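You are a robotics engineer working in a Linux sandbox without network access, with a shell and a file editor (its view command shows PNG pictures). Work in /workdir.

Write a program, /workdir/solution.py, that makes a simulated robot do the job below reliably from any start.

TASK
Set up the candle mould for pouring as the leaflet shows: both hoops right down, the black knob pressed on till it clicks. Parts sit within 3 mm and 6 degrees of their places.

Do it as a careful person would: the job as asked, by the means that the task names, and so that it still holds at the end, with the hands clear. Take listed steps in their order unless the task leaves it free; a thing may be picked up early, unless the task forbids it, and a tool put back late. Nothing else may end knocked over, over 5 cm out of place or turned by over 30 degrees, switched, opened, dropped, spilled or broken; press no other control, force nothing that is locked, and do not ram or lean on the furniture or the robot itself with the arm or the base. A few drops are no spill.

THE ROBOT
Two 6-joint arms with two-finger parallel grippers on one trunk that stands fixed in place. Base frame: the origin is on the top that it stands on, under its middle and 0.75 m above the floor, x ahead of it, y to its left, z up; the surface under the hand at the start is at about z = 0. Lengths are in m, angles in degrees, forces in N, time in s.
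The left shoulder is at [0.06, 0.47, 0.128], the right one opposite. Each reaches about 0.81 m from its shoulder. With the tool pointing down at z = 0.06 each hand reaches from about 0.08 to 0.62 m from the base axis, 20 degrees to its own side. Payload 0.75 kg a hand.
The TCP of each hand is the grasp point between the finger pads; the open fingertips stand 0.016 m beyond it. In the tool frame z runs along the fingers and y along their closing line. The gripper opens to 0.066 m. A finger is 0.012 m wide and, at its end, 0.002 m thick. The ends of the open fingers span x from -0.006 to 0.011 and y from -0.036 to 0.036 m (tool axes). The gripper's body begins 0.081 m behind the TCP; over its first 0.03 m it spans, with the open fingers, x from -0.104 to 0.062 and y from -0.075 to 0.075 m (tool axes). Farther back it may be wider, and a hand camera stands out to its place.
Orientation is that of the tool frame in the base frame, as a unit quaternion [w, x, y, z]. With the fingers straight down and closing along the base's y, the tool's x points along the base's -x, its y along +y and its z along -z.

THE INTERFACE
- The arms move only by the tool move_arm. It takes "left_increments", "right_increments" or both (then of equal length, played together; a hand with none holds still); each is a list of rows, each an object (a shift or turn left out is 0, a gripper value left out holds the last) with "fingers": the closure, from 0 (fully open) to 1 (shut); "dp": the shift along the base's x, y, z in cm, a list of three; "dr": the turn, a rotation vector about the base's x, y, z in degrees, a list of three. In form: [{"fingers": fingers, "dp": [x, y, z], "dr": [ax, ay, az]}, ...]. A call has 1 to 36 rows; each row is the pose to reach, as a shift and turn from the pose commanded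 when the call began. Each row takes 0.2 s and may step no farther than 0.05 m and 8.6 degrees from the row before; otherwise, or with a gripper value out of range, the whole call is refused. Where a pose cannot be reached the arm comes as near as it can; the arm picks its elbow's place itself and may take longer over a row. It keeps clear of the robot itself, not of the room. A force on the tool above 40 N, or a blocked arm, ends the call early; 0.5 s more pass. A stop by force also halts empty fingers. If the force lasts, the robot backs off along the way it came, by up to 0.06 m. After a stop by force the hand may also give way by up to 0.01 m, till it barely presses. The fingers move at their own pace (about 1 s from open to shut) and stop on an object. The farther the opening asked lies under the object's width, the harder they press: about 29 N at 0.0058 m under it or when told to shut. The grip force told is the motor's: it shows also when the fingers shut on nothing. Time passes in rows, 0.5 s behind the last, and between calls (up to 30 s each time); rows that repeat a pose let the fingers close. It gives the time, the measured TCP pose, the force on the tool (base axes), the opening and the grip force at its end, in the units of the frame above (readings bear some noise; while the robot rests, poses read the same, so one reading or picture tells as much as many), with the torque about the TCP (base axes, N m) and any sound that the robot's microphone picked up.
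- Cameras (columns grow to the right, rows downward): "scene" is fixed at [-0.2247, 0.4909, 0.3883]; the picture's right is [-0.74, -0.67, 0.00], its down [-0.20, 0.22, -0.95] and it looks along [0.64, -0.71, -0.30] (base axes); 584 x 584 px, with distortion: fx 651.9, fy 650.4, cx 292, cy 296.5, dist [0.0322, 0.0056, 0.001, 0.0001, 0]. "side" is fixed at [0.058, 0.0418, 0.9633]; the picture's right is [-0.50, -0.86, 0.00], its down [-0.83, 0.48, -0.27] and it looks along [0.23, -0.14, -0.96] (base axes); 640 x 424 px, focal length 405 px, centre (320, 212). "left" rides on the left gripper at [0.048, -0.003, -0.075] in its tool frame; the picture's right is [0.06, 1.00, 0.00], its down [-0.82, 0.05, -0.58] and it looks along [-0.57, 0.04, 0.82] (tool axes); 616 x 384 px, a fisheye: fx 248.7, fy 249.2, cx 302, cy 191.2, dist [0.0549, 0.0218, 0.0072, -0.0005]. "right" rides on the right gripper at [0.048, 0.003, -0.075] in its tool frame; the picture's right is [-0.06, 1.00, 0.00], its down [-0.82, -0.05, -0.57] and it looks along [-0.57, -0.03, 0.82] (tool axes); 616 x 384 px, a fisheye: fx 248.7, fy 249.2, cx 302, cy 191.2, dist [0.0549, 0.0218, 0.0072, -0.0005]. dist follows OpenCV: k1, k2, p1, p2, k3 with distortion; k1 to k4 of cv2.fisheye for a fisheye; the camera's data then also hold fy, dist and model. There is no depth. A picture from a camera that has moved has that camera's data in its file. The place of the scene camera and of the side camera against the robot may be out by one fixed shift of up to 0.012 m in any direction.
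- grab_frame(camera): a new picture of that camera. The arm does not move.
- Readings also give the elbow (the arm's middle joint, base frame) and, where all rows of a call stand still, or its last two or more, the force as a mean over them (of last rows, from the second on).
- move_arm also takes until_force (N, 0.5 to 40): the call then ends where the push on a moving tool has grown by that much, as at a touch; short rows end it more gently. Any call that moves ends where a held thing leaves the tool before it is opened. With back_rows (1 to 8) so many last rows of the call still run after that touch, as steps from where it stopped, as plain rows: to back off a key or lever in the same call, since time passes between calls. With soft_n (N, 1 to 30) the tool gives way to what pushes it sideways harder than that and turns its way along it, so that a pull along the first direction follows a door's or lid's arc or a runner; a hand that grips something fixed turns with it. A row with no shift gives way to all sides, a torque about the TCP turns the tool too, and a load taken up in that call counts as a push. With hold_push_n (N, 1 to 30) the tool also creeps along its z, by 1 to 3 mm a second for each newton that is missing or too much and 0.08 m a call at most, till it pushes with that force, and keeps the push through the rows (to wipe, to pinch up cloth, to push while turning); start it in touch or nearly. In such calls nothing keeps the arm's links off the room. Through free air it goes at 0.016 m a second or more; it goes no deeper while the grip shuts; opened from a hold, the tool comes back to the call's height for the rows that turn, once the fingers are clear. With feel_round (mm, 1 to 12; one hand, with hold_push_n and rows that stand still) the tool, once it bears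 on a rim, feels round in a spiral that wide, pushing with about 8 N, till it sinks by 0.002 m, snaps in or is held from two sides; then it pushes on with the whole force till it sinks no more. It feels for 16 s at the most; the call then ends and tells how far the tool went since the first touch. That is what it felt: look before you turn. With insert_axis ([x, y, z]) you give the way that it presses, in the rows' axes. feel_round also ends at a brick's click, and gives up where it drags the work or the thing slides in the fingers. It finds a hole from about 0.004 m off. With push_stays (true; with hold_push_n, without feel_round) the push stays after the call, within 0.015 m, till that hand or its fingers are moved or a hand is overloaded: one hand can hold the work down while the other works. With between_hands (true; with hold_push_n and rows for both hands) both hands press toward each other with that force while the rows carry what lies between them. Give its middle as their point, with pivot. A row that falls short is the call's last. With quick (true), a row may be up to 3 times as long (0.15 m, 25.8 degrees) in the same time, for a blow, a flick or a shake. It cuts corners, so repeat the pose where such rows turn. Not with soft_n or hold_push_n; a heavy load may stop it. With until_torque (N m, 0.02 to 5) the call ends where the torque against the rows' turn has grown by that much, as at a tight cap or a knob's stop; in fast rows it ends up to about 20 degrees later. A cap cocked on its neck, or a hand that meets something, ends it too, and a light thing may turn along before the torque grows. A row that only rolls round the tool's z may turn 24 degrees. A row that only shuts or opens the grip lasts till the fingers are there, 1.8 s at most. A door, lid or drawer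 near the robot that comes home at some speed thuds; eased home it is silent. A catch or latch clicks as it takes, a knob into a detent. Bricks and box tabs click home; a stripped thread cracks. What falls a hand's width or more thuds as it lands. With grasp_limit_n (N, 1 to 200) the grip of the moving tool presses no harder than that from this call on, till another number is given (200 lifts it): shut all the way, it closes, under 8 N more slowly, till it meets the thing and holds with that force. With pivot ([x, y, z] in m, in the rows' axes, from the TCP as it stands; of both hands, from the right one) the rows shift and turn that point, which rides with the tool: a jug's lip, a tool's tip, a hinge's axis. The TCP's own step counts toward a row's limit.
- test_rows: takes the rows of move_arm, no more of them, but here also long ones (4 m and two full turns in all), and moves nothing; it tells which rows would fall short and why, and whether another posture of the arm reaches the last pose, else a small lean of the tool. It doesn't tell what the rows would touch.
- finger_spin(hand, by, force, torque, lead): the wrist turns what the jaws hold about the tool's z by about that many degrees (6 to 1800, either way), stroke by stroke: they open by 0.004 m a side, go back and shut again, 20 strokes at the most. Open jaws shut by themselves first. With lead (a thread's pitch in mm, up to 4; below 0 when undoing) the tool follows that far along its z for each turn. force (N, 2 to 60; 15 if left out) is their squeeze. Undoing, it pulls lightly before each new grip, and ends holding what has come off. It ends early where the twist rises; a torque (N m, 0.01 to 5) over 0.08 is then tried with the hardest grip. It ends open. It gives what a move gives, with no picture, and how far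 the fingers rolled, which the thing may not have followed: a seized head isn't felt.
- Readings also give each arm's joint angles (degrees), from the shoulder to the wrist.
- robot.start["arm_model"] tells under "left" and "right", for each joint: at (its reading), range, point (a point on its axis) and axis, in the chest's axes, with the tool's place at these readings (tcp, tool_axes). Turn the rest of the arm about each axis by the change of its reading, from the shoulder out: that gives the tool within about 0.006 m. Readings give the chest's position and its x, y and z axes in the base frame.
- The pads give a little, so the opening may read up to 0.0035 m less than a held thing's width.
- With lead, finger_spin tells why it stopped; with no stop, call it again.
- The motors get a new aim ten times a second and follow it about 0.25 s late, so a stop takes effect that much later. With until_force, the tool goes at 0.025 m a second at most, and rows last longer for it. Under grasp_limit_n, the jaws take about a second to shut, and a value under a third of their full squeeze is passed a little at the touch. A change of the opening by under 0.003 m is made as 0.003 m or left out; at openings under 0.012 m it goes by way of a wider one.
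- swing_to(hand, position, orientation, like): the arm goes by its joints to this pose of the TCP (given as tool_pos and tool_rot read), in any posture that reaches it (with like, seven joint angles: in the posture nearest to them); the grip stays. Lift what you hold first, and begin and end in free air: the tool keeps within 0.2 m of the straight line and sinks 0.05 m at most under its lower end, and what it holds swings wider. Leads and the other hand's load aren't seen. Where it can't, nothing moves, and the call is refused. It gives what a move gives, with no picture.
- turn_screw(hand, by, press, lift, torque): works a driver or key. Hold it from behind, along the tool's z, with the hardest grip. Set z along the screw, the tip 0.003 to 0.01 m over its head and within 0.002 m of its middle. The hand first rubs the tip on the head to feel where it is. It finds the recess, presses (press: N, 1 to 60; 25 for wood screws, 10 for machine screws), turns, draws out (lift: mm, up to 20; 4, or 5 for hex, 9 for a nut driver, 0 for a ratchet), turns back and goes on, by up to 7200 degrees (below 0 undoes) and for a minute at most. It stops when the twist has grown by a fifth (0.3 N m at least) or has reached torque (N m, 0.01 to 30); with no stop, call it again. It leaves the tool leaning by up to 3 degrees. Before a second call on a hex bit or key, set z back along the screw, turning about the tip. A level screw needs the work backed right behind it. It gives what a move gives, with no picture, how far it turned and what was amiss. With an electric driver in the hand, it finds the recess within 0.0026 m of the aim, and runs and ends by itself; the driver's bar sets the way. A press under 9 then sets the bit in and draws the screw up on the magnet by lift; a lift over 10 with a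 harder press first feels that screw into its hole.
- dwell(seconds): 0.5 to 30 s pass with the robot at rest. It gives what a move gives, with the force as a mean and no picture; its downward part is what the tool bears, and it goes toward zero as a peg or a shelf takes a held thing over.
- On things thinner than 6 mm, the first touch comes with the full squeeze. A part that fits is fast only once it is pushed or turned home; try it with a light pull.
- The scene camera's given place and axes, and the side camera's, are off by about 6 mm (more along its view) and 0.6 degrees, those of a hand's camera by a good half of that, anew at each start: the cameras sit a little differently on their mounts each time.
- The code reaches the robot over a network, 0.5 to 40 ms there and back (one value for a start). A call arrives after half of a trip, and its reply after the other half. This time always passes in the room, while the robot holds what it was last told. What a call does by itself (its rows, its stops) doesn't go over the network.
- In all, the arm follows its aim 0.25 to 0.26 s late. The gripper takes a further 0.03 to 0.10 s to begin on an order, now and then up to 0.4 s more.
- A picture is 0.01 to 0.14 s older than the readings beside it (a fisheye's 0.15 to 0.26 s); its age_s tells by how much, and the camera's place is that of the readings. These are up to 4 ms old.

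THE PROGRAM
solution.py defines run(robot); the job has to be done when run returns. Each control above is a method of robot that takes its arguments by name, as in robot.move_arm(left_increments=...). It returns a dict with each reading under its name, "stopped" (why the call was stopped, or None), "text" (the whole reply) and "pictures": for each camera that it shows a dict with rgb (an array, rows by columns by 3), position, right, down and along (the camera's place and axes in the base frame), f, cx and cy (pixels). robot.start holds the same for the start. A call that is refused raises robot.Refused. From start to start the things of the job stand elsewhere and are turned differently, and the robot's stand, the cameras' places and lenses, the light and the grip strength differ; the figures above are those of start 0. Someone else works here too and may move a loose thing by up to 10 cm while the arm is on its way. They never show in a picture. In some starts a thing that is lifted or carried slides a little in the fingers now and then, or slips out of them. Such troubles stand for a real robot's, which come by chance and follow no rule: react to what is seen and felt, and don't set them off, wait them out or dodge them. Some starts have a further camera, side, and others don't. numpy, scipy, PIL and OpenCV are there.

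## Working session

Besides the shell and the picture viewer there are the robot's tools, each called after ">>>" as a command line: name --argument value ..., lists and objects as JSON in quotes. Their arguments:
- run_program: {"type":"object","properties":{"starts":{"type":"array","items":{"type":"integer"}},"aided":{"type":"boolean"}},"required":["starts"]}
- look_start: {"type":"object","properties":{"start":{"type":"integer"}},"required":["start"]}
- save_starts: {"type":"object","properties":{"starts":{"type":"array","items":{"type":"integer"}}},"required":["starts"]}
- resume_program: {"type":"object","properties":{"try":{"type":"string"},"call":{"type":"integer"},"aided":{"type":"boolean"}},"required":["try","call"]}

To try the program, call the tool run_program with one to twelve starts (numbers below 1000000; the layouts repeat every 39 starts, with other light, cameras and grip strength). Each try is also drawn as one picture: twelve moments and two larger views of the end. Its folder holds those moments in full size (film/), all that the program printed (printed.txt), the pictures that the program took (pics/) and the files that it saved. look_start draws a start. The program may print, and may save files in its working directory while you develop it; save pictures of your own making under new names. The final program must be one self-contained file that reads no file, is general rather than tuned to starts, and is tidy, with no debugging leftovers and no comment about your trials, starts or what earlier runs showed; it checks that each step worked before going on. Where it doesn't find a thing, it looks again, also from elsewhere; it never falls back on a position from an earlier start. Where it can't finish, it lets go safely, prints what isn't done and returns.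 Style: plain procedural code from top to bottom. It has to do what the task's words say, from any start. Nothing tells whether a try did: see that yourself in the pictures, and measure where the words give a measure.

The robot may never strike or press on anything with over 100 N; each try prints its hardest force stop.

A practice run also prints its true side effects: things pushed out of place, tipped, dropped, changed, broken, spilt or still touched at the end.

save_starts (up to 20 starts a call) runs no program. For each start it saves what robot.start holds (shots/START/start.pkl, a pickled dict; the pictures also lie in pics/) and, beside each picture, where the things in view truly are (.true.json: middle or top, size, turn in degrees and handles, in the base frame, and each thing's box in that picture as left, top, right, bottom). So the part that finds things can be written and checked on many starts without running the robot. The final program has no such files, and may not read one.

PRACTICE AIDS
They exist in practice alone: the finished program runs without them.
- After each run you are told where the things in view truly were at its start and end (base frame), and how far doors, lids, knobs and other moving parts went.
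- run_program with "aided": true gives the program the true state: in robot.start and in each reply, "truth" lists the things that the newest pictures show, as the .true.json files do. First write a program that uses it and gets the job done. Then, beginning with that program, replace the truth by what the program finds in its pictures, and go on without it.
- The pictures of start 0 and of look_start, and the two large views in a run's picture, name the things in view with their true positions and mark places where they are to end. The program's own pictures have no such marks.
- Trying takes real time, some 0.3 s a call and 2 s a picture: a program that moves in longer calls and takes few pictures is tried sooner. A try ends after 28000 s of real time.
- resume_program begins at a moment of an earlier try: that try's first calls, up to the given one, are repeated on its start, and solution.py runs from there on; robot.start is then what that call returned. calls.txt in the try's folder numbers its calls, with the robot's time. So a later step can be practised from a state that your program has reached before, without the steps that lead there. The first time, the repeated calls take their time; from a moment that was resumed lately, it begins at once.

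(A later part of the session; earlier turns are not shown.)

```bash
cd /workdir && cat src/d_find.py src/e_plan.py src/f_do.py src/x_run.py src/z_dev.py
```

```text
# ---------------------------------------------------------------- finding the parts

KINDS = {"pin": "pin", "first half": "half", "second half": "half", "large hoop": "red", "small hoop": "blue",
         "collar": "collar", "bar": "bar", "knob": "knob"}
MAT_COLOUR = np.array([0.92, 1.12, 0.96])
CELL = 1.5 * MM


def ramp(value, low, high):
    return np.clip((value - low) / (high - low), 0, 1).astype(np.float32)


def likeness(cam, kind):
    """How much each pixel looks like a part of this kind, with the mat as the standard of colour."""
    if "looks" not in cam:
        mat = cam["img"][cam["green"] > 0.9]
        img = cam["img"] * MAT_COLOUR / (np.median(mat, axis=0) if len(mat) > 500 else 110 * MAT_COLOUR)
        r, g, b = img.transpose(2, 0, 1) + 0.02
        light, tint = img.mean(2).astype(np.float32), np.ptp(img, axis=2) / (img.max(2) + 0.05)
        grey = ramp(tint, 0.3, 0.15)
        ridge = cv2.morphologyEx(light, cv2.MORPH_TOPHAT, np.ones((13, 13))) / (light + 0.1)
        cam["looks"] = dict(red=ramp(1 - np.maximum(g, b) / r, 0.3, 0.45),
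                            blue=ramp(np.minimum(1 - r / b, 2 * (1 - g / b)), 0.2, 0.4),
                            collar=grey * ramp(light, 0.9, 1.4),
                            bar=ramp(1 - b / g, 0.3, 0.5) * ramp(g / r, 0.55, 0.68) * ramp(g / r, 1.05, 0.95),
                            knob=ramp(light, 0.85, 0.6) * (1 - cam["green"]),
                            half=grey * ramp(ridge, 0.08, 0.3),
                            pin=grey * (1 - cam["green"]) * ramp(light, 0.6, 0.9))
    return cam["looks"][kind]


def stencil(kind, yaw):
    """What a standing part covers from above, less a margin round it, and the height of that outline."""
    x, y = (ground_grid((0, 0), 43.5 * MM, 43.5 * MM + CELL, CELL)[:59, :59] / MM @ rz(yaw)[:2, :2]).transpose(2, 0, 1)
    r = np.hypot(x, y)
    if kind == "bar":
        inside, around, z = (abs(x) < 32) & (abs(y) < 5), (abs(x) < 42) & (abs(y) > 11) & (abs(y) < 17), 17
    elif kind == "half":
        inside, z = (abs(r - 19.5) < 1.6) & (x > 0), 109
        around = ((abs(abs(r - 19.5) - 5.5) < 1.5) & (x > 0)) | ((abs(r - 19.5) < 1.6) & (x < -3))
    else:
        low, high, z = dict(red=(23, 29, 21), blue=(21, 27, 21), collar=(21, 29, 33), knob=(0, 9, 22), pin=(5, 15, 24))[kind]
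        inside, around = (r >= low) & (r < high), ((r > high + 5) & (r < high + 11)) | (r < low - 10)
    return (inside / inside.sum() - around / around.sum()).astype(np.float32), z * MM


def candidates(cams, kind, count):
    """The places and yaws where the pictures best agree with the part's stencil."""
    grid = ground_grid((0.02, 0), 0.27, 0.48, CELL)
    yaws = np.arange(0, 360 if kind == "half" else 180 if kind == "bar" else 1, 12) * DEG
    total, seen = 0, 0
    for cam in cams:
        view, sight = plan_view(cam, likeness(cam, kind), grid, stencil(kind, 0)[1])
        weight = sight * ramp(norm(grid - cam["p"][:2]) / cam["p"][2], 1.5, 0.5)
        total, seen = total + view * weight, seen + weight
    merged = (total / (seen + 0.1)).astype(np.float32)
    scores = np.array([cv2.filter2D(merged, -1, stencil(kind, yaw)[0]) for yaw in yaws])
    best, found = scores.max(0), []
    trace("plan", kind, merged, best)
    for _ in range(count):
        cell = np.unravel_index(best.argmax(), best.shape)
        yaw = yaws[scores[:, cell[0], cell[1]].argmax()]
        found.append((best[cell], dict(body(SHAPES[kind], np.r_[grid[cell], MAT], rz(yaw)), kind=kind)))
        best[norm(grid - grid[cell]) < 0.025] = -1
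    return found


def surroundings(cam=None, without=None):
    return [SCENE["board"], SCENE["base"]] + things(cam, without)


def watching(cams, point, count=3):
    """The pictures that show a point best: near it, and clear of the fingers."""
    def merit(cam):
        uv = project(cam, point + 0.02 * np.array([(1, 0, 0), (-1, 0, 0), (0, 1, 0), (0, -1, 0), (0, 0, 0)]))
        return (in_view(cam, uv) * sample(free_of_fingers(cam), uv)).mean() / norm(point - cam["p"]) ** 2
    return [cam for cam in sorted(cams, key=merit, reverse=True)[:count] if merit(cam) > 0]


def fit_standing(cams, part, name=None):
    tilt, lift = (6, 4) if part["kind"] == "bar" else (0.05, 0.2)
    cams = watching(cams, world(part, part["solids"][0]["mid"]))
    return refine(cams, part, surroundings(None, name), spread([tilt, tilt, 10], [3, 3, lift]), NEAR + FINE)


def find(cams, name):
    """Search the pictures for a part and note where it is.  True if it was found."""
    PARTS.pop(name, None)
    best, found = 0.17, None
    for score, guess in candidates(cams, KINDS[name], 5):
        if all(norm((guess["p"] - other["p"])[:2]) > 0.02 for other in things() + [SCENE["base"]]):
            part = fit_standing(cams, guess)
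            trace("candidate", name, score, part)
            if part["fit"] > 0.33 and score * part["fit"] > best:
                best, found = score * part["fit"], part
    if found:
        PARTS[name] = dict(found, name=name)
    return found is not None


# ---------------------------------------------------------------- planning

# The hand as boxes (x from, x to, y from, y to, z from, z to); a finger's y counts from its tip.
FINGER_BOXES = np.array([(-4, 12, 0, 4, 8, 16), (-9, 14, 0, 10, -5, 8), (-15, 17, 1, 17, -22, -5),
                         (-22, 21, 2, 26, -40, -22), (-28, 28, 5, 30, -81, -40)]) * MM
PALM_BOXES = np.array([(-104, 62, -75, 75, -150, -81), (34, 66, -20, 20, -100, -66), (-50, 50, -50, 50, -240, -150)]) * MM
SIZE = dict(pin=(17.3, 156), half=(23, 100), red=(28.4, 16), blue=(26.5, 16), collar=(29, 28), bar=(33.5, 14), knob=(10, 21))
WIDTH = dict(pin=6, half=42, red=56.8, blue=53, collar=58, bar=16, knob=19.8)
GRIP_HEIGHT = dict(pin=92, half=90, red=12, blue=11, collar=17, bar=10, knob=12)
PAD = np.array([4.5, 0, 9]) * MM


def surface_points(b):
    """Points over a body's outside, some millimetres apart."""
    points = []
    for s in b["solids"]:
        if "profile" in s:
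            for A, B in zip(s["profile"], np.roll(s["profile"], -1, 0)):
                for r, z in np.linspace(A, B, int(norm(B - A) / (7 * MM)) + 1, endpoint=False):
                    a = np.linspace(-1, 1, int(r / (1.2 * MM)) + 3) * (np.pi / 2 if s["half"] else np.pi)
                    points.append(np.c_[r * np.cos(a), r * np.sin(a), 0 * a + z] + s["at"])
        elif s["tone"] != "green":
            points += [np.linspace(A, B, int(norm(B - A) / (7 * MM)) + 2) for A, B in s["lines"]]
    return world(b, np.vstack(points))


def obstacles(without=None):
    """Points on all that stands on the board, and on the slope behind it that is kept for the leaflet."""
    z, y = np.meshgrid(np.arange(0, 0.27, 0.015), np.arange(-0.25, 0.25, 0.015))
    slope = np.c_[0.203 + 0.63 * z.ravel(), y.ravel(), z.ravel()]
    bodies = [SCENE["board"], SCENE["base"]] + [part for name, part in PARTS.items() if name != without]
    return np.vstack([slope] + [surface_points(b) for b in bodies])


def hand_boxes(opening):
    return np.vstack([FINGER_BOXES + np.array([0, 0, 1, 1, 0, 0]) * opening / 2, PALM_BOXES])


def clearance(tool, opening, cloud, held=None):
    """The least gap between the hand, with what it holds, and the points."""
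    X = local(tool, cloud)
    X = X[(np.abs(X[:, :2]) < 0.14).all(1) & (X[:, 2] < 0.05)]
    X[:, 1] = np.abs(X[:, 1])
    boxes = hand_boxes(opening)
    gap = norm(np.maximum(0, np.maximum(boxes[:, ::2] - X[:, None], X[:, None] - boxes[:, 1::2]))).min(initial=0.035)
    if held:
        radius, height = np.array(SIZE[held["kind"]]) * MM
        X = local(carried(tool, held), cloud)
        beside, beyond = norm(X[:, :2]) - radius, np.maximum(-X[:, 2], X[:, 2] - height)
        gap = min(gap, np.hypot(np.maximum(beside, 0), np.maximum(beyond, 0)).min())
    return gap


def palm_height(tool):
    corners = np.array([(b[i], s * b[3], b[k]) for b in PALM_BOXES for i in (0, 1) for s in (-1, 1) for k in (4, 5)])
    return world(tool, corners)[:, 2].min()


def raised(pose, dz):
    return dict(pose, p=pose["p"] + dz * UP)


def tool_for(part, held):
    """The tool's pose that gives a held part the pose of part."""
    R = part["R"] @ held["R"].T
    return dict(p=part["p"] - R @ held["p"], R=R)


def grip(kind, yaw, tilt):
    """A part's pose in the tool's axes when it is taken from this side, with this tilt."""
    R = upright(yaw, tilt).T
    height = GRIP_HEIGHT[kind] + 2 * abs(np.sin(2 * tilt))
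    if kind == "pin":
        height = max(50, 156 - (156 - height) / np.cos(tilt))
    off_seam = 8.0 if kind == "half" else 0.0
    return dict(p=PAD - R @ [off_seam, 0, height] * MM, R=R, kind=kind, solids=SHAPES[kind])


def approach_opening(kind):
    return min(FULL_OPENING, (WIDTH[kind] + (30 if kind in ("pin", "bar", "knob") else 18)) * MM)


def strain(hand, poses):
    """How awkward the poses are for the arm; infinite if one is out of reach."""
    worst = 0
    for pose in poses:
        q = joints_to(hand, pose)
        if q is None or palm_height(pose) < MAT + 0.008:
            return np.inf
        q = q / DEG
        worst = max(worst, max(0, 45 - q[2]) / 15 + max(0, q[2] - 150) / 15 + (q[3] / 45) ** 2
                    + max(0, 30 - q[4]) / 15 + (q[5] / 200) ** 2 + max(0, abs(q[5]) - 150) / 8)
    return worst


def crowding(poses, opening, cloud):
    gap = min(clearance(pose, opening, cloud) for pose in poses)
    return np.inf if gap < 2 * MM else 3 * max(0, 1 - gap / 0.018) ** 2 + (4 * MM / gap) ** 2


def route(hand, goal, opening, start=None):
    """Waypoints to a tool pose: up, across as low as is clear (round about if need be) and down."""
    arm, cloud = ARM[hand], obstacles()
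    start = start or tool_of(hand)
    middle = (start["p"] + goal["p"]) / 2
    side = np.cross(UP, goal["p"] - start["p"] + 1e-9)
    side /= norm(side)
    options = [(z + 0.5 * abs(bend), z, bend) for z in np.arange(max(start["p"][2], goal["p"][2]), 0.335, 0.015)
               for bend in (0, -0.06, 0.06, -0.12, 0.12, -0.2, 0.2)]
    ends = min(clearance(pose, opening, cloud, arm["holds"]) for pose in (start, goal))
    for margin in (0.02, 0.01, min(0.005, 0.8 * ends)):
        for _, z, bend in sorted(options):
            poses = [dict(p=np.r_[pose["p"][:2], z], R=pose["R"]) for pose in (start, goal)]
            qs = [joints_to(hand, pose) for pose in poses]
            if qs[0] is None or qs[1] is None:
                continue
            if bend:
                poses.insert(1, dict(p=np.r_[(middle + bend * side)[:2], z], R=tool_at(arm["errors"], (qs[0] + qs[1]) / 2)["R"]))
                qs.insert(1, joints_to(hand, poses[1]))
                if qs[1] is None:
                    continue
            path = [q for a, b in zip(qs, qs[1:]) for q in joint_path(hand, a, b, 0.02)]
            if all(clearance(tool_at(arm["errors"], q), opening, cloud, arm["holds"]) > margin for q in path):
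                return [pose for pose in poses if min(norm(pose["p"] - end["p"]) for end in (start, goal)) > 0.002] + [goal]
    raise RuntimeError(f"the {hand} hand finds no clear way")


# Where each part ends: its height, and the yaws it may have (None for any).
SEATS = {"pin": (15, None), "first half": (25, [90]), "second half": (25, [-90]), "large hoop": (35, None),
         "small hoop": (87, None), "collar": (113, None), "bar": (141, [90, -90]), "knob": (155, None)}
HOVER = dict(pin=0.095, half=0.04, red=0.05, blue=0.05, collar=0.05, bar=0.045, knob=0.045)
MOST_TILT = dict(pin=60, half=0, red=0, blue=20, collar=40, bar=0, knob=20)


def yaws_of(choices):
    return np.array(choices if choices is not None else range(0, 360, 15)) * DEG


def pick_plans(hand, name, most_tilt):
    """The ways for a hand to take a standing part, as (cost, tilt, the part's pose in the tool)."""
    part, kind, cloud, plans = PARTS[name], KINDS[name], obstacles(name), []
    for tilt in np.arange(0, most_tilt + 1, 10) * DEG:
        for yaw in yaws_of({"half": [0, 180], "bar": [0, 180]}.get(kind)):
            held = grip(kind, yaw, tilt)
            poses = [raised(tool_for(part, held), dz) for dz in (0, 0.02, HOVER[kind])]
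            cost = strain(hand, poses)
            if cost < np.inf:
                cost += crowding(poses, approach_opening(kind), cloud) + 2 * tilt
            if cost < np.inf:
                plans.append((cost, tilt, held))
    return sorted(plans, key=lambda plan: plan[0])


def seat_plans(hand, name, held, low, high):
    """The ways to bring a held part down on the base's axis from high to low, as (cost, yaw)."""
    cloud, plans = obstacles(name), []
    cloud = cloud[norm(cloud[:, :2]) > 0.035]
    for yaw in yaws_of(SEATS[name][1]):
        poses = [tool_for(dict(p=z * UP, R=rz(yaw)), held) for z in (low, high)]
        cost = strain(hand, poses)
        if cost < np.inf:
            cost += crowding(poses, (WIDTH[held["kind"]] + 14) * MM, cloud)
        if cost < np.inf:
            plans.append((cost, yaw))
    return sorted(plans)


# ---------------------------------------------------------------- handling

def closure(opening):
    return float(np.clip(1 - opening / FULL_OPENING, 0, 1))


def travel(robot, hand, goal, opening=None):
    poses = route(hand, goal, max(opening or 0, ARM[hand]["opening"]))
    return go(robot, hand, poses, None if opening is None else closure(opening))


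def set_fingers(robot, hand, fingers, **options):
    arm = ARM[hand]
    return send(robot, hand, [arm["q"] - sag(arm["q"]) + arm["bias"]] * 4, fingers, **options)


def settle(robot, hand, goal, point, tolerance, tries=5):
    """Nudge the tool until its point lies, sideways, within tolerance of where the goal pose has it."""
    for attempt in range(tries + 1):
        miss = world(goal, point) - world(tool_of(hand), point)
        trace("settle", attempt, miss)
        if attempt == tries or (norm(miss[:2]) < tolerance and abs(miss[2]) < 1.5 * MM):
            return norm(miss[:2])
        go(robot, hand, [goal], step=0.003)


def check_held(cam, wide=True):
    """Measure how the part sits in the fingers.  Returns the quality of the match."""
    arm = ARM[cam["hand"]]
    held = arm["holds"]
    part = carried(cam["tool"], held)
    cov = spread([1.5, 3, 2], [2, 0.7, 2], cam["tool"]["R"])
    part = refine([cam], part, surroundings(cam, held["name"]), cov, (NEAR if wide else []) + FINE, local(held, PAD))
    trace("held", cam, part, held)
    arm["holds"] = relative(cam["tool"], part)
    return part["fit"]


def take(robot, hand, name, held):
    kind = KINDS[name]
    travel(robot, hand, raised(tool_for(PARTS[name], held), HOVER[kind]), approach_opening(kind))
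    cam = look(robot, hand)
    part = fit_standing([cam], PARTS[name], name)
    trace("fit", cam, part, PARTS[name])
    if part["fit"] < 0.3:
        return False
    if kind not in ("half", "bar"):
        part["R"] = PARTS[name]["R"]
    PARTS[name] = part
    goal = tool_for(part, held)
    go(robot, hand, [goal], step=0.012)
    settle(robot, hand, goal, PAD, 1.0 * MM, 3)
    cam = look(robot, hand)
    trace("fit", cam, fit_standing([cam], part, name), part)
    reply = set_fingers(robot, hand, 1.0)
    reply = set_fingers(robot, hand, 1.0)
    print("opening", reply[hand + "_opening"], reply[hand + "_gripper_force"])
    tool = tool_of(hand)
    ARM[hand]["holds"] = relative(tool, PARTS.pop(name))
    check_held(look(robot, hand))
    go(robot, hand, [raised(tool, 0.04)], step=0.012)
    check_held(look(robot, hand))
    return True


def let_go(robot, hand, rise):
    arm = ARM[hand]
    held, tool = arm["holds"], tool_of(hand)
    set_fingers(robot, hand, closure((WIDTH[held["kind"]] + 14) * MM))
    PARTS[held["name"]], arm["holds"] = carried(tool, held), None
    go(robot, hand, [raised(tool_of(hand), rise)], step=0.012)


def run(robot):
    wake(robot)
    cams = get_bearings(robot)
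    for name in list(KINDS)[::-1]:
        print(name, find(cams, name), PARTS.get(name, {}).get("p"))
    trace("mark", "found")
    hand, name = "right", "pin"
    cost, tilt, held = pick_plans(hand, name, 60)[0]
    print(cost, tilt / DEG)
    if not take(robot, hand, name, held): return
    trace("mark", "pin held")
    arm = ARM[hand]
    yaw = seat_plans(hand, name, arm["holds"], 0.015, 0.05)[0][1]
    at = lambda z: tool_for(dict(p=SCENE["base"]["p"] * [1, 1, 0] + z * MM * UP, R=rz(yaw)), arm["holds"])
    travel(robot, hand, at(50))
    check_held(look(robot, hand))
    go(robot, hand, [at(29)], step=0.006)
    check_held(look(robot, hand))
    trace("mark", "pin over")
    for k in range(6):
        settle(robot, hand, at(28), arm["holds"]["p"], 0.5 * MM, 6)
        r = go(robot, hand, [at(18)], step=0.003, free=False)
        print("down", (carried(tool_of(hand), arm["holds"])["p"] * 1e3).round(1), r[hand + "_contact_force"])
        check_held(look(robot, hand), False)
        go(robot, hand, [at(33)], step=0.004)
# ======== development harness (not part of the final program)
import pickle as _pk, os as _os, time as _time, copy as _copy
_LOG=[]; _TR=[]; _HOOK=[]
def trace(tag,*a):
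    for h in _HOOK: h(tag,*a)
    if tag=='drive': _TR.append((tag,a[0],a[1],a[2],a[3],len(_LOG)))
class _Rec:
    def __init__(s,robot): s._r=robot; s.start=robot.start; s.Refused=robot.Refused; _LOG.append(('start',{},robot.start))
    def __getattr__(s,n):
        f=getattr(s._r,n)
        def call(**k):
            r=f(**k); _LOG.append((n,k,r)); return r
        return call
_run=run
def run(robot):
    t0=_time.process_time()
    try: _run(_Rec(robot))
    except Exception:
        import traceback; traceback.print_exc()
    finally:
        print('cpu %.0f s, calls %d, pictures %d'%(_time.process_time()-t0,len(_LOG)-1,sum(n=='grab_frame' for n,k,r in _LOG)))
        if not _os.environ.get('REPLAY'): _pk.dump(_LOG,open('log.pkl','wb')); _pk.dump(_TR,open('tr.pkl','wb'))
def _say(tag,*a):
    f=lambda v,k=1e3: '('+' '.join('%.1f'%(x*k) for x in v)+')'
    if tag=='settle': print('  settle',a[0],f(a[1]))
    if tag=='register' and (a[1]['fit']<0.5 or a[2]<6 and norm(relative(a[1],a[0])['p']-a[0]['p'])>0.002): print('  register pic%d %.2f/%.0f'%(_npic(),a[1]['fit'],a[1]['support']),f(relative(a[1],a[0])['p']-a[0]['p']))
    if tag=='fit': print('  fit pic%d %s %.2f/%.0f'%(_npic(),a[1].get('name'),a[1]['fit'],a[1]['support']),f(a[1]['p']),'moved',f(a[1]['p']-a[2]['p']),f(rotvec(a[1]['R']@a[2]['R'].T),1/DEG))
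    if tag=='held':
        h=relative(a[0]['tool'],a[1]); print('  held pic%d %s %.2f/%.0f'%(_npic(),a[1]['name'],a[1]['fit'],a[1]['support']),'at',f(a[1]['p']),'axis',f(a[1]['R'][:2,2],1/DEG),'change',f(h['p']-a[2]['p']),f(rotvec(h['R']@a[2]['R'].T),1/DEG))
    if tag=='drive':
        ex=[l for l in a[4]['text'].split('\n') if not l.startswith(('t:','left_','right_','chest','left joints','right joints'))]
        if ex or a[4]['stopped']: print('  call',len(_LOG)-1,a[4]['stopped'],ex)
    if tag=='mark':
        print('== %s (call %d)'%(a[0],len(_LOG)-1))
        if not _os.environ.get('REPLAY'): _pk.dump((ARM,SCENE,PARTS),open('mark_%s.pkl'%a[0].replace(' ','_'),'wb'))
def _npic(): return sum(n=='grab_frame' for n,k,r in _LOG)
def _resume(robot,path):
    a,s,p=_pk.load(open('/workdir/runs/'+path,'rb')); ARM.update(a); SCENE.update(s); PARTS.update(p)
_HOOK.append(_say)
```

```bash
cd /workdir && ls runs runs/010_start25 runs/010_start25/pics | head -100; cat dev/replay.py; cat dev/rp.py; ls pics dev; cat runs/010_start25/printed.txt
```

```text
runs:
003_start36
004_start0
005_start0
005_start4
006_start0
007_start1
007_start2
008_start1
009_start0
009_start14
009_start22
009_start25
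010_start0
010_start25

runs/010_start25:
calls.txt
film
film.png
log.pkl
mark_found.pkl
mark_pin_held.pkl
mark_pin_over.pkl
pics
printed.txt
solution.py
tr.pkl

runs/010_start25/pics:
000_left.json
000_left.png
000_right.json
000_right.png
000_scene.json
000_scene.png
000_side.json
000_side.png
004_right.json
004_right.png
006_right.json
006_right.png
009_right.json
009_right.png
011_right.json
011_right.png
014_right.json
014_right.png
017_right.json
017_right.png
021_left.json
021_left.png
024_left.json
024_left.png
026_left.json
026_left.png
029_left.json
029_left.png
034_right.json
034_right.png
039_right.json
039_right.png
042_right.json
042_right.png
045_right.json
045_right.png
047_right.json
047_right.png
050_right.json
050_right.png
053_right.json
053_right.png
062_right.json
062_right.png
073_right.json
073_right.png
084_right.json
084_right.png
095_right.json
095_right.png
105_right.json
105_right.png
from rp import *
S=load(); ims=[]
want=[int(a) for a in sys.argv[2:] if a.isdigit()]
def hook(tag,*a):
    if tag in('fit','held') and S._npic() in want:
        cam,b=a[0],a[1]; e=S.seen_edges(cam,b,S.surroundings(cam,b.get('name')))
        e2=S.seen_edges(cam,S.body(S.BOARD+S.BASE),S.things(cam))
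        ims.append(draw(cam,[(e['uv'],(255,0,255)),(e2['uv'],(0,255,255))] if 'raw' not in sys.argv else [],3 if 'z' in sys.argv else 1.5,(190,10,420,220) if 'z' in sys.argv else (90,0,520,300),text=f'{S._npic()} {tag}'))
S._HOOK.append(hook)
try: S.run(Fake(sys.argv[1]))
except End: pass
if ims: tile(ims,3)
import pickle,sys,os,numpy as np,cv2,importlib.util
from PIL import Image
np.set_printoptions(precision=2,suppress=True,linewidth=200)
os.environ['REPLAY']='1'
def load(path='/workdir/solution.py'):
    sp=importlib.util.spec_from_file_location('sol',path); m=importlib.util.module_from_spec(sp); sp.loader.exec_module(m); return m
class End(BaseException): pass
class Fake:
    Refused=type('Refused',(Exception,),{})
    def __init__(s,run): s.L=pickle.load(open(f'/workdir/runs/{run}/log.pkl','rb')); s.start=s.L[0][2]; s.i=0
    def __getattr__(s,n):
        def call(**k):
            s.i+=1
            if s.i>=len(s.L) or s.L[s.i][0]!=n: print('replay ends at',s.i,n); raise End()
            return s.L[s.i][2]
        return call
def draw(cam,sets,s=2,box=None,gamma=0.8,text=''):
    x0,y0,x1,y1=box or (0,0,616,384)
    im=(255*(np.clip(cam['img'][y0:y1,x0:x1],0,255)/255.)**gamma).astype(np.uint8)
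    im=cv2.resize(im,None,fx=s,fy=s,interpolation=cv2.INTER_CUBIC)
    for uv,col in sets:
        for u,v in uv:
            if abs(u)<2000 and abs(v)<2000: cv2.circle(im,(int(((u-x0+.5)*s-.5)*16),int(((v-y0+.5)*s-.5)*16)),10,col,-1,cv2.LINE_AA,4)
    cv2.putText(im,text,(4,14),0,.5,(255,255,0),1,cv2.LINE_AA)
    return im
def tile(ims,cols,out='/workdir/pics/m.png'):
    w=max(i.shape[1] for i in ims);h=max(i.shape[0] for i in ims)
    W=np.zeros((h*((len(ims)+cols-1)//cols),w*min(cols,len(ims)),3),np.uint8)
    for k,im in enumerate(ims): W[(k//cols)*h:(k//cols)*h+im.shape[0],(k%cols)*w:(k%cols)*w+im.shape[1]]=im if im.ndim==3 else im[...,None]
    Image.fromarray(W).save(out)
dev:
G2.pkl
V.pkl
W.pkl
an1.py
an2.py
an3.py
ba.py
cam.py
geo.py
kin.py
lib0.py
lib1.py
mont.py
replay.py
rp.py
t1.py
t10.py
t2.py
t3.py
t4.py
t5.py
t6.py
t7.py
t8.py
t9.py
vis.py
zoom.py

pics:
leaf2.png
m.png
m2.png
m_odd.png
m_scene.png
m_side.png
  register pic10 0.70/584 (-2.0 -0.2 0.7)
knob True [0.03652342 0.29159184 0.00900113]
bar True [ 0.01392856 -0.23419958  0.0123195 ]
collar True [ 0.13076084 -0.02328739  0.00897606]
small hoop True [-0.09461449 -0.21809299  0.00905096]
large hoop True [-0.11244442 -0.11821213  0.00922815]
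second half True [-0.11928885 -0.005802    0.00894924]
first half True [-0.10290522  0.10480201  0.00910899]
pin True [0.02798931 0.10997338 0.0090774 ]
== found (call 23)
0.374487194006143 10.0
  fit pic11 pin 0.49/122 (28.3 110.0 9.1) moved (0.3 -0.0 0.0) (-0.0 0.0 -0.0)
  settle 0 (1.2 -1.8 -1.2)
  settle 1 (1.3 0.8 1.4)
  settle 2 (0.4 -0.0 -0.5)
  fit pic12 pin 0.58/255 (28.0 110.1 9.1) moved (-0.2 0.2 0.1) (-0.0 0.0 1.0)
opening 0.0048 24.7
  held pic13 pin 0.60/227 at (27.9 109.9 9.7) axis (-0.2 -0.1) change (0.2 0.3 -0.7) (0.1 -0.2 -0.0)
  held pic14 pin 0.64/242 at (28.0 110.5 47.9) axis (-0.2 -0.2) change (-0.0 0.0 -0.1) (-0.0 -0.0 0.0)
== pin held (call 34)
  held pic15 pin 0.64/240 at (0.4 0.2 51.6) axis (-0.3 -0.1) change (0.0 -0.1 0.0) (0.0 0.0 -0.0)
  held pic16 pin 0.60/226 at (-1.5 -0.6 28.9) axis (0.1 0.1) change (-0.1 0.1 0.0) (-0.0 0.0 0.0)
== pin over (call 38)
  settle 0 (1.5 0.6 -0.9)
  settle 1 (0.4 -0.2 -0.7)
down [-0.7 -0.4 18.2] [-2.8, -1.2, -2.4]
  held pic17 pin 0.57/215 at (-0.6 -0.6 18.2) axis (-0.0 0.2) change (0.0 -0.3 0.1) (0.2 0.1 -0.0)
  settle 0 (0.6 -0.8 -4.2)
  settle 1 (1.5 1.7 0.6)
  settle 2 (1.1 1.2 0.4)
  settle 3 (-0.7 -1.2 -0.3)
  settle 4 (-0.0 -0.3 -0.0)
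down [-0.7 -1.  17.7] [-0.7, -1.3, -2.4]
  held pic18 pin 0.59/224 at (-0.6 -0.8 17.8) axis (0.0 0.0) change (-0.2 0.1 -0.1) (-0.0 -0.2 0.0)
  settle 0 (0.9 0.1 -3.4)
  settle 1 (0.5 1.3 0.2)
  settle 2 (0.2 -0.7 -0.7)
  settle 3 (0.3 -0.7 -0.7)
  settle 4 (0.5 -0.2 -0.2)
  settle 5 (0.5 -0.2 -0.2)
  settle 6 (0.5 -0.1 -0.2)
down [ 0.3 -0.1 17. ] [1.2, 0.8, -1.1]
  held pic19 pin 0.62/234 at (-0.6 -0.7 17.0) axis (0.6 0.4) change (1.0 0.4 -0.2) (-0.3 0.6 0.1)
  settle 0 (-0.4 0.1 -3.6)
  settle 1 (-0.9 -0.1 -0.2)
  settle 2 (-0.9 0.1 -0.2)
  settle 3 (-0.8 0.1 -0.2)
  settle 4 (-0.8 0.2 -0.3)
  settle 5 (-0.7 -0.0 -0.3)
  settle 6 (-0.3 0.6 -0.2)
down [ 4.4  4.7 25.8] [2.4, 2.2, 4.3]
  held pic20 pin 0.43/162 at (4.7 4.4 25.5) axis (-0.6 -0.2) change (0.1 -0.4 0.3) (0.2 0.9 -0.1)
  settle 0 (0.3 -1.1 -4.7)
  settle 1 (0.8 2.5 0.7)
  settle 2 (-0.1 1.0 0.3)
  settle 3 (-0.3 0.9 0.2)
  settle 4 (-0.6 0.7 -0.1)
  settle 5 (1.2 0.4 0.2)
  settle 6 (0.1 -1.3 -0.3)
down [ 3.5  4.9 25. ] [1.9, 3.7, 4.4]
  held pic21 pin 0.41/153 at (3.7 5.1 25.2) axis (-0.4 -0.3) change (-0.3 -0.0 -0.2) (0.0 0.8 -0.0)
  settle 0 (-0.3 -1.1 -4.9)
  settle 1 (-0.8 -0.1 -0.0)
  settle 2 (-0.7 -0.1 -0.0)
  settle 3 (-0.9 -0.3 -0.1)
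  settle 4 (-0.9 -0.3 -0.1)
  settle 5 (-0.8 -0.2 -0.1)
  settle 6 (-0.8 -0.2 -0.1)
down [ 4.5  4.2 25.3] [2.6, 2.7, 4.7]
  held pic22 pin 0.41/154 at (4.8 3.7 25.4) axis (-0.5 0.0) change (0.3 -0.5 -0.1) (0.2 1.0 -0.0)
cpu 7 s, calls 85, pictures 22
```

View /workdir/start0/pics/000_scene.png

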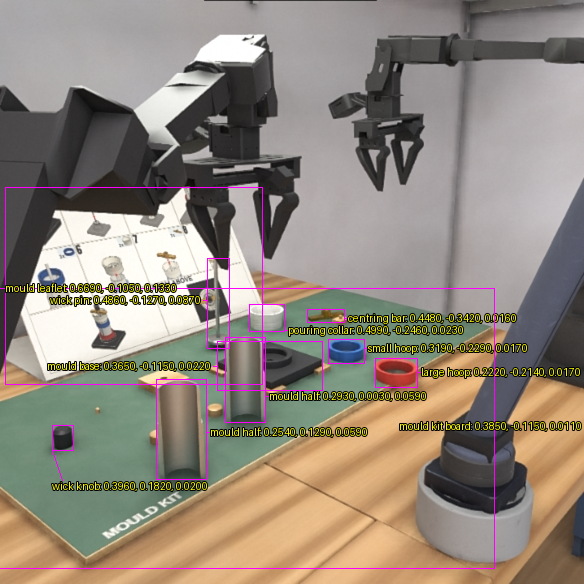

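```bash
cd /workdir/dev && python3 replay.py 010_start25 16 17 19 20 21 22 z | tail -3
```

```text
down [ 4.5  4.2 25.3] [2.6, 2.7, 4.7]
  held pic22 pin 0.41/154 at (4.8 3.7 25.4) axis (-0.5 0.0) change (0.3 -0.5 -0.1) (0.2 1.0 -0.0)
cpu 7 s, calls 85, pictures 22
```

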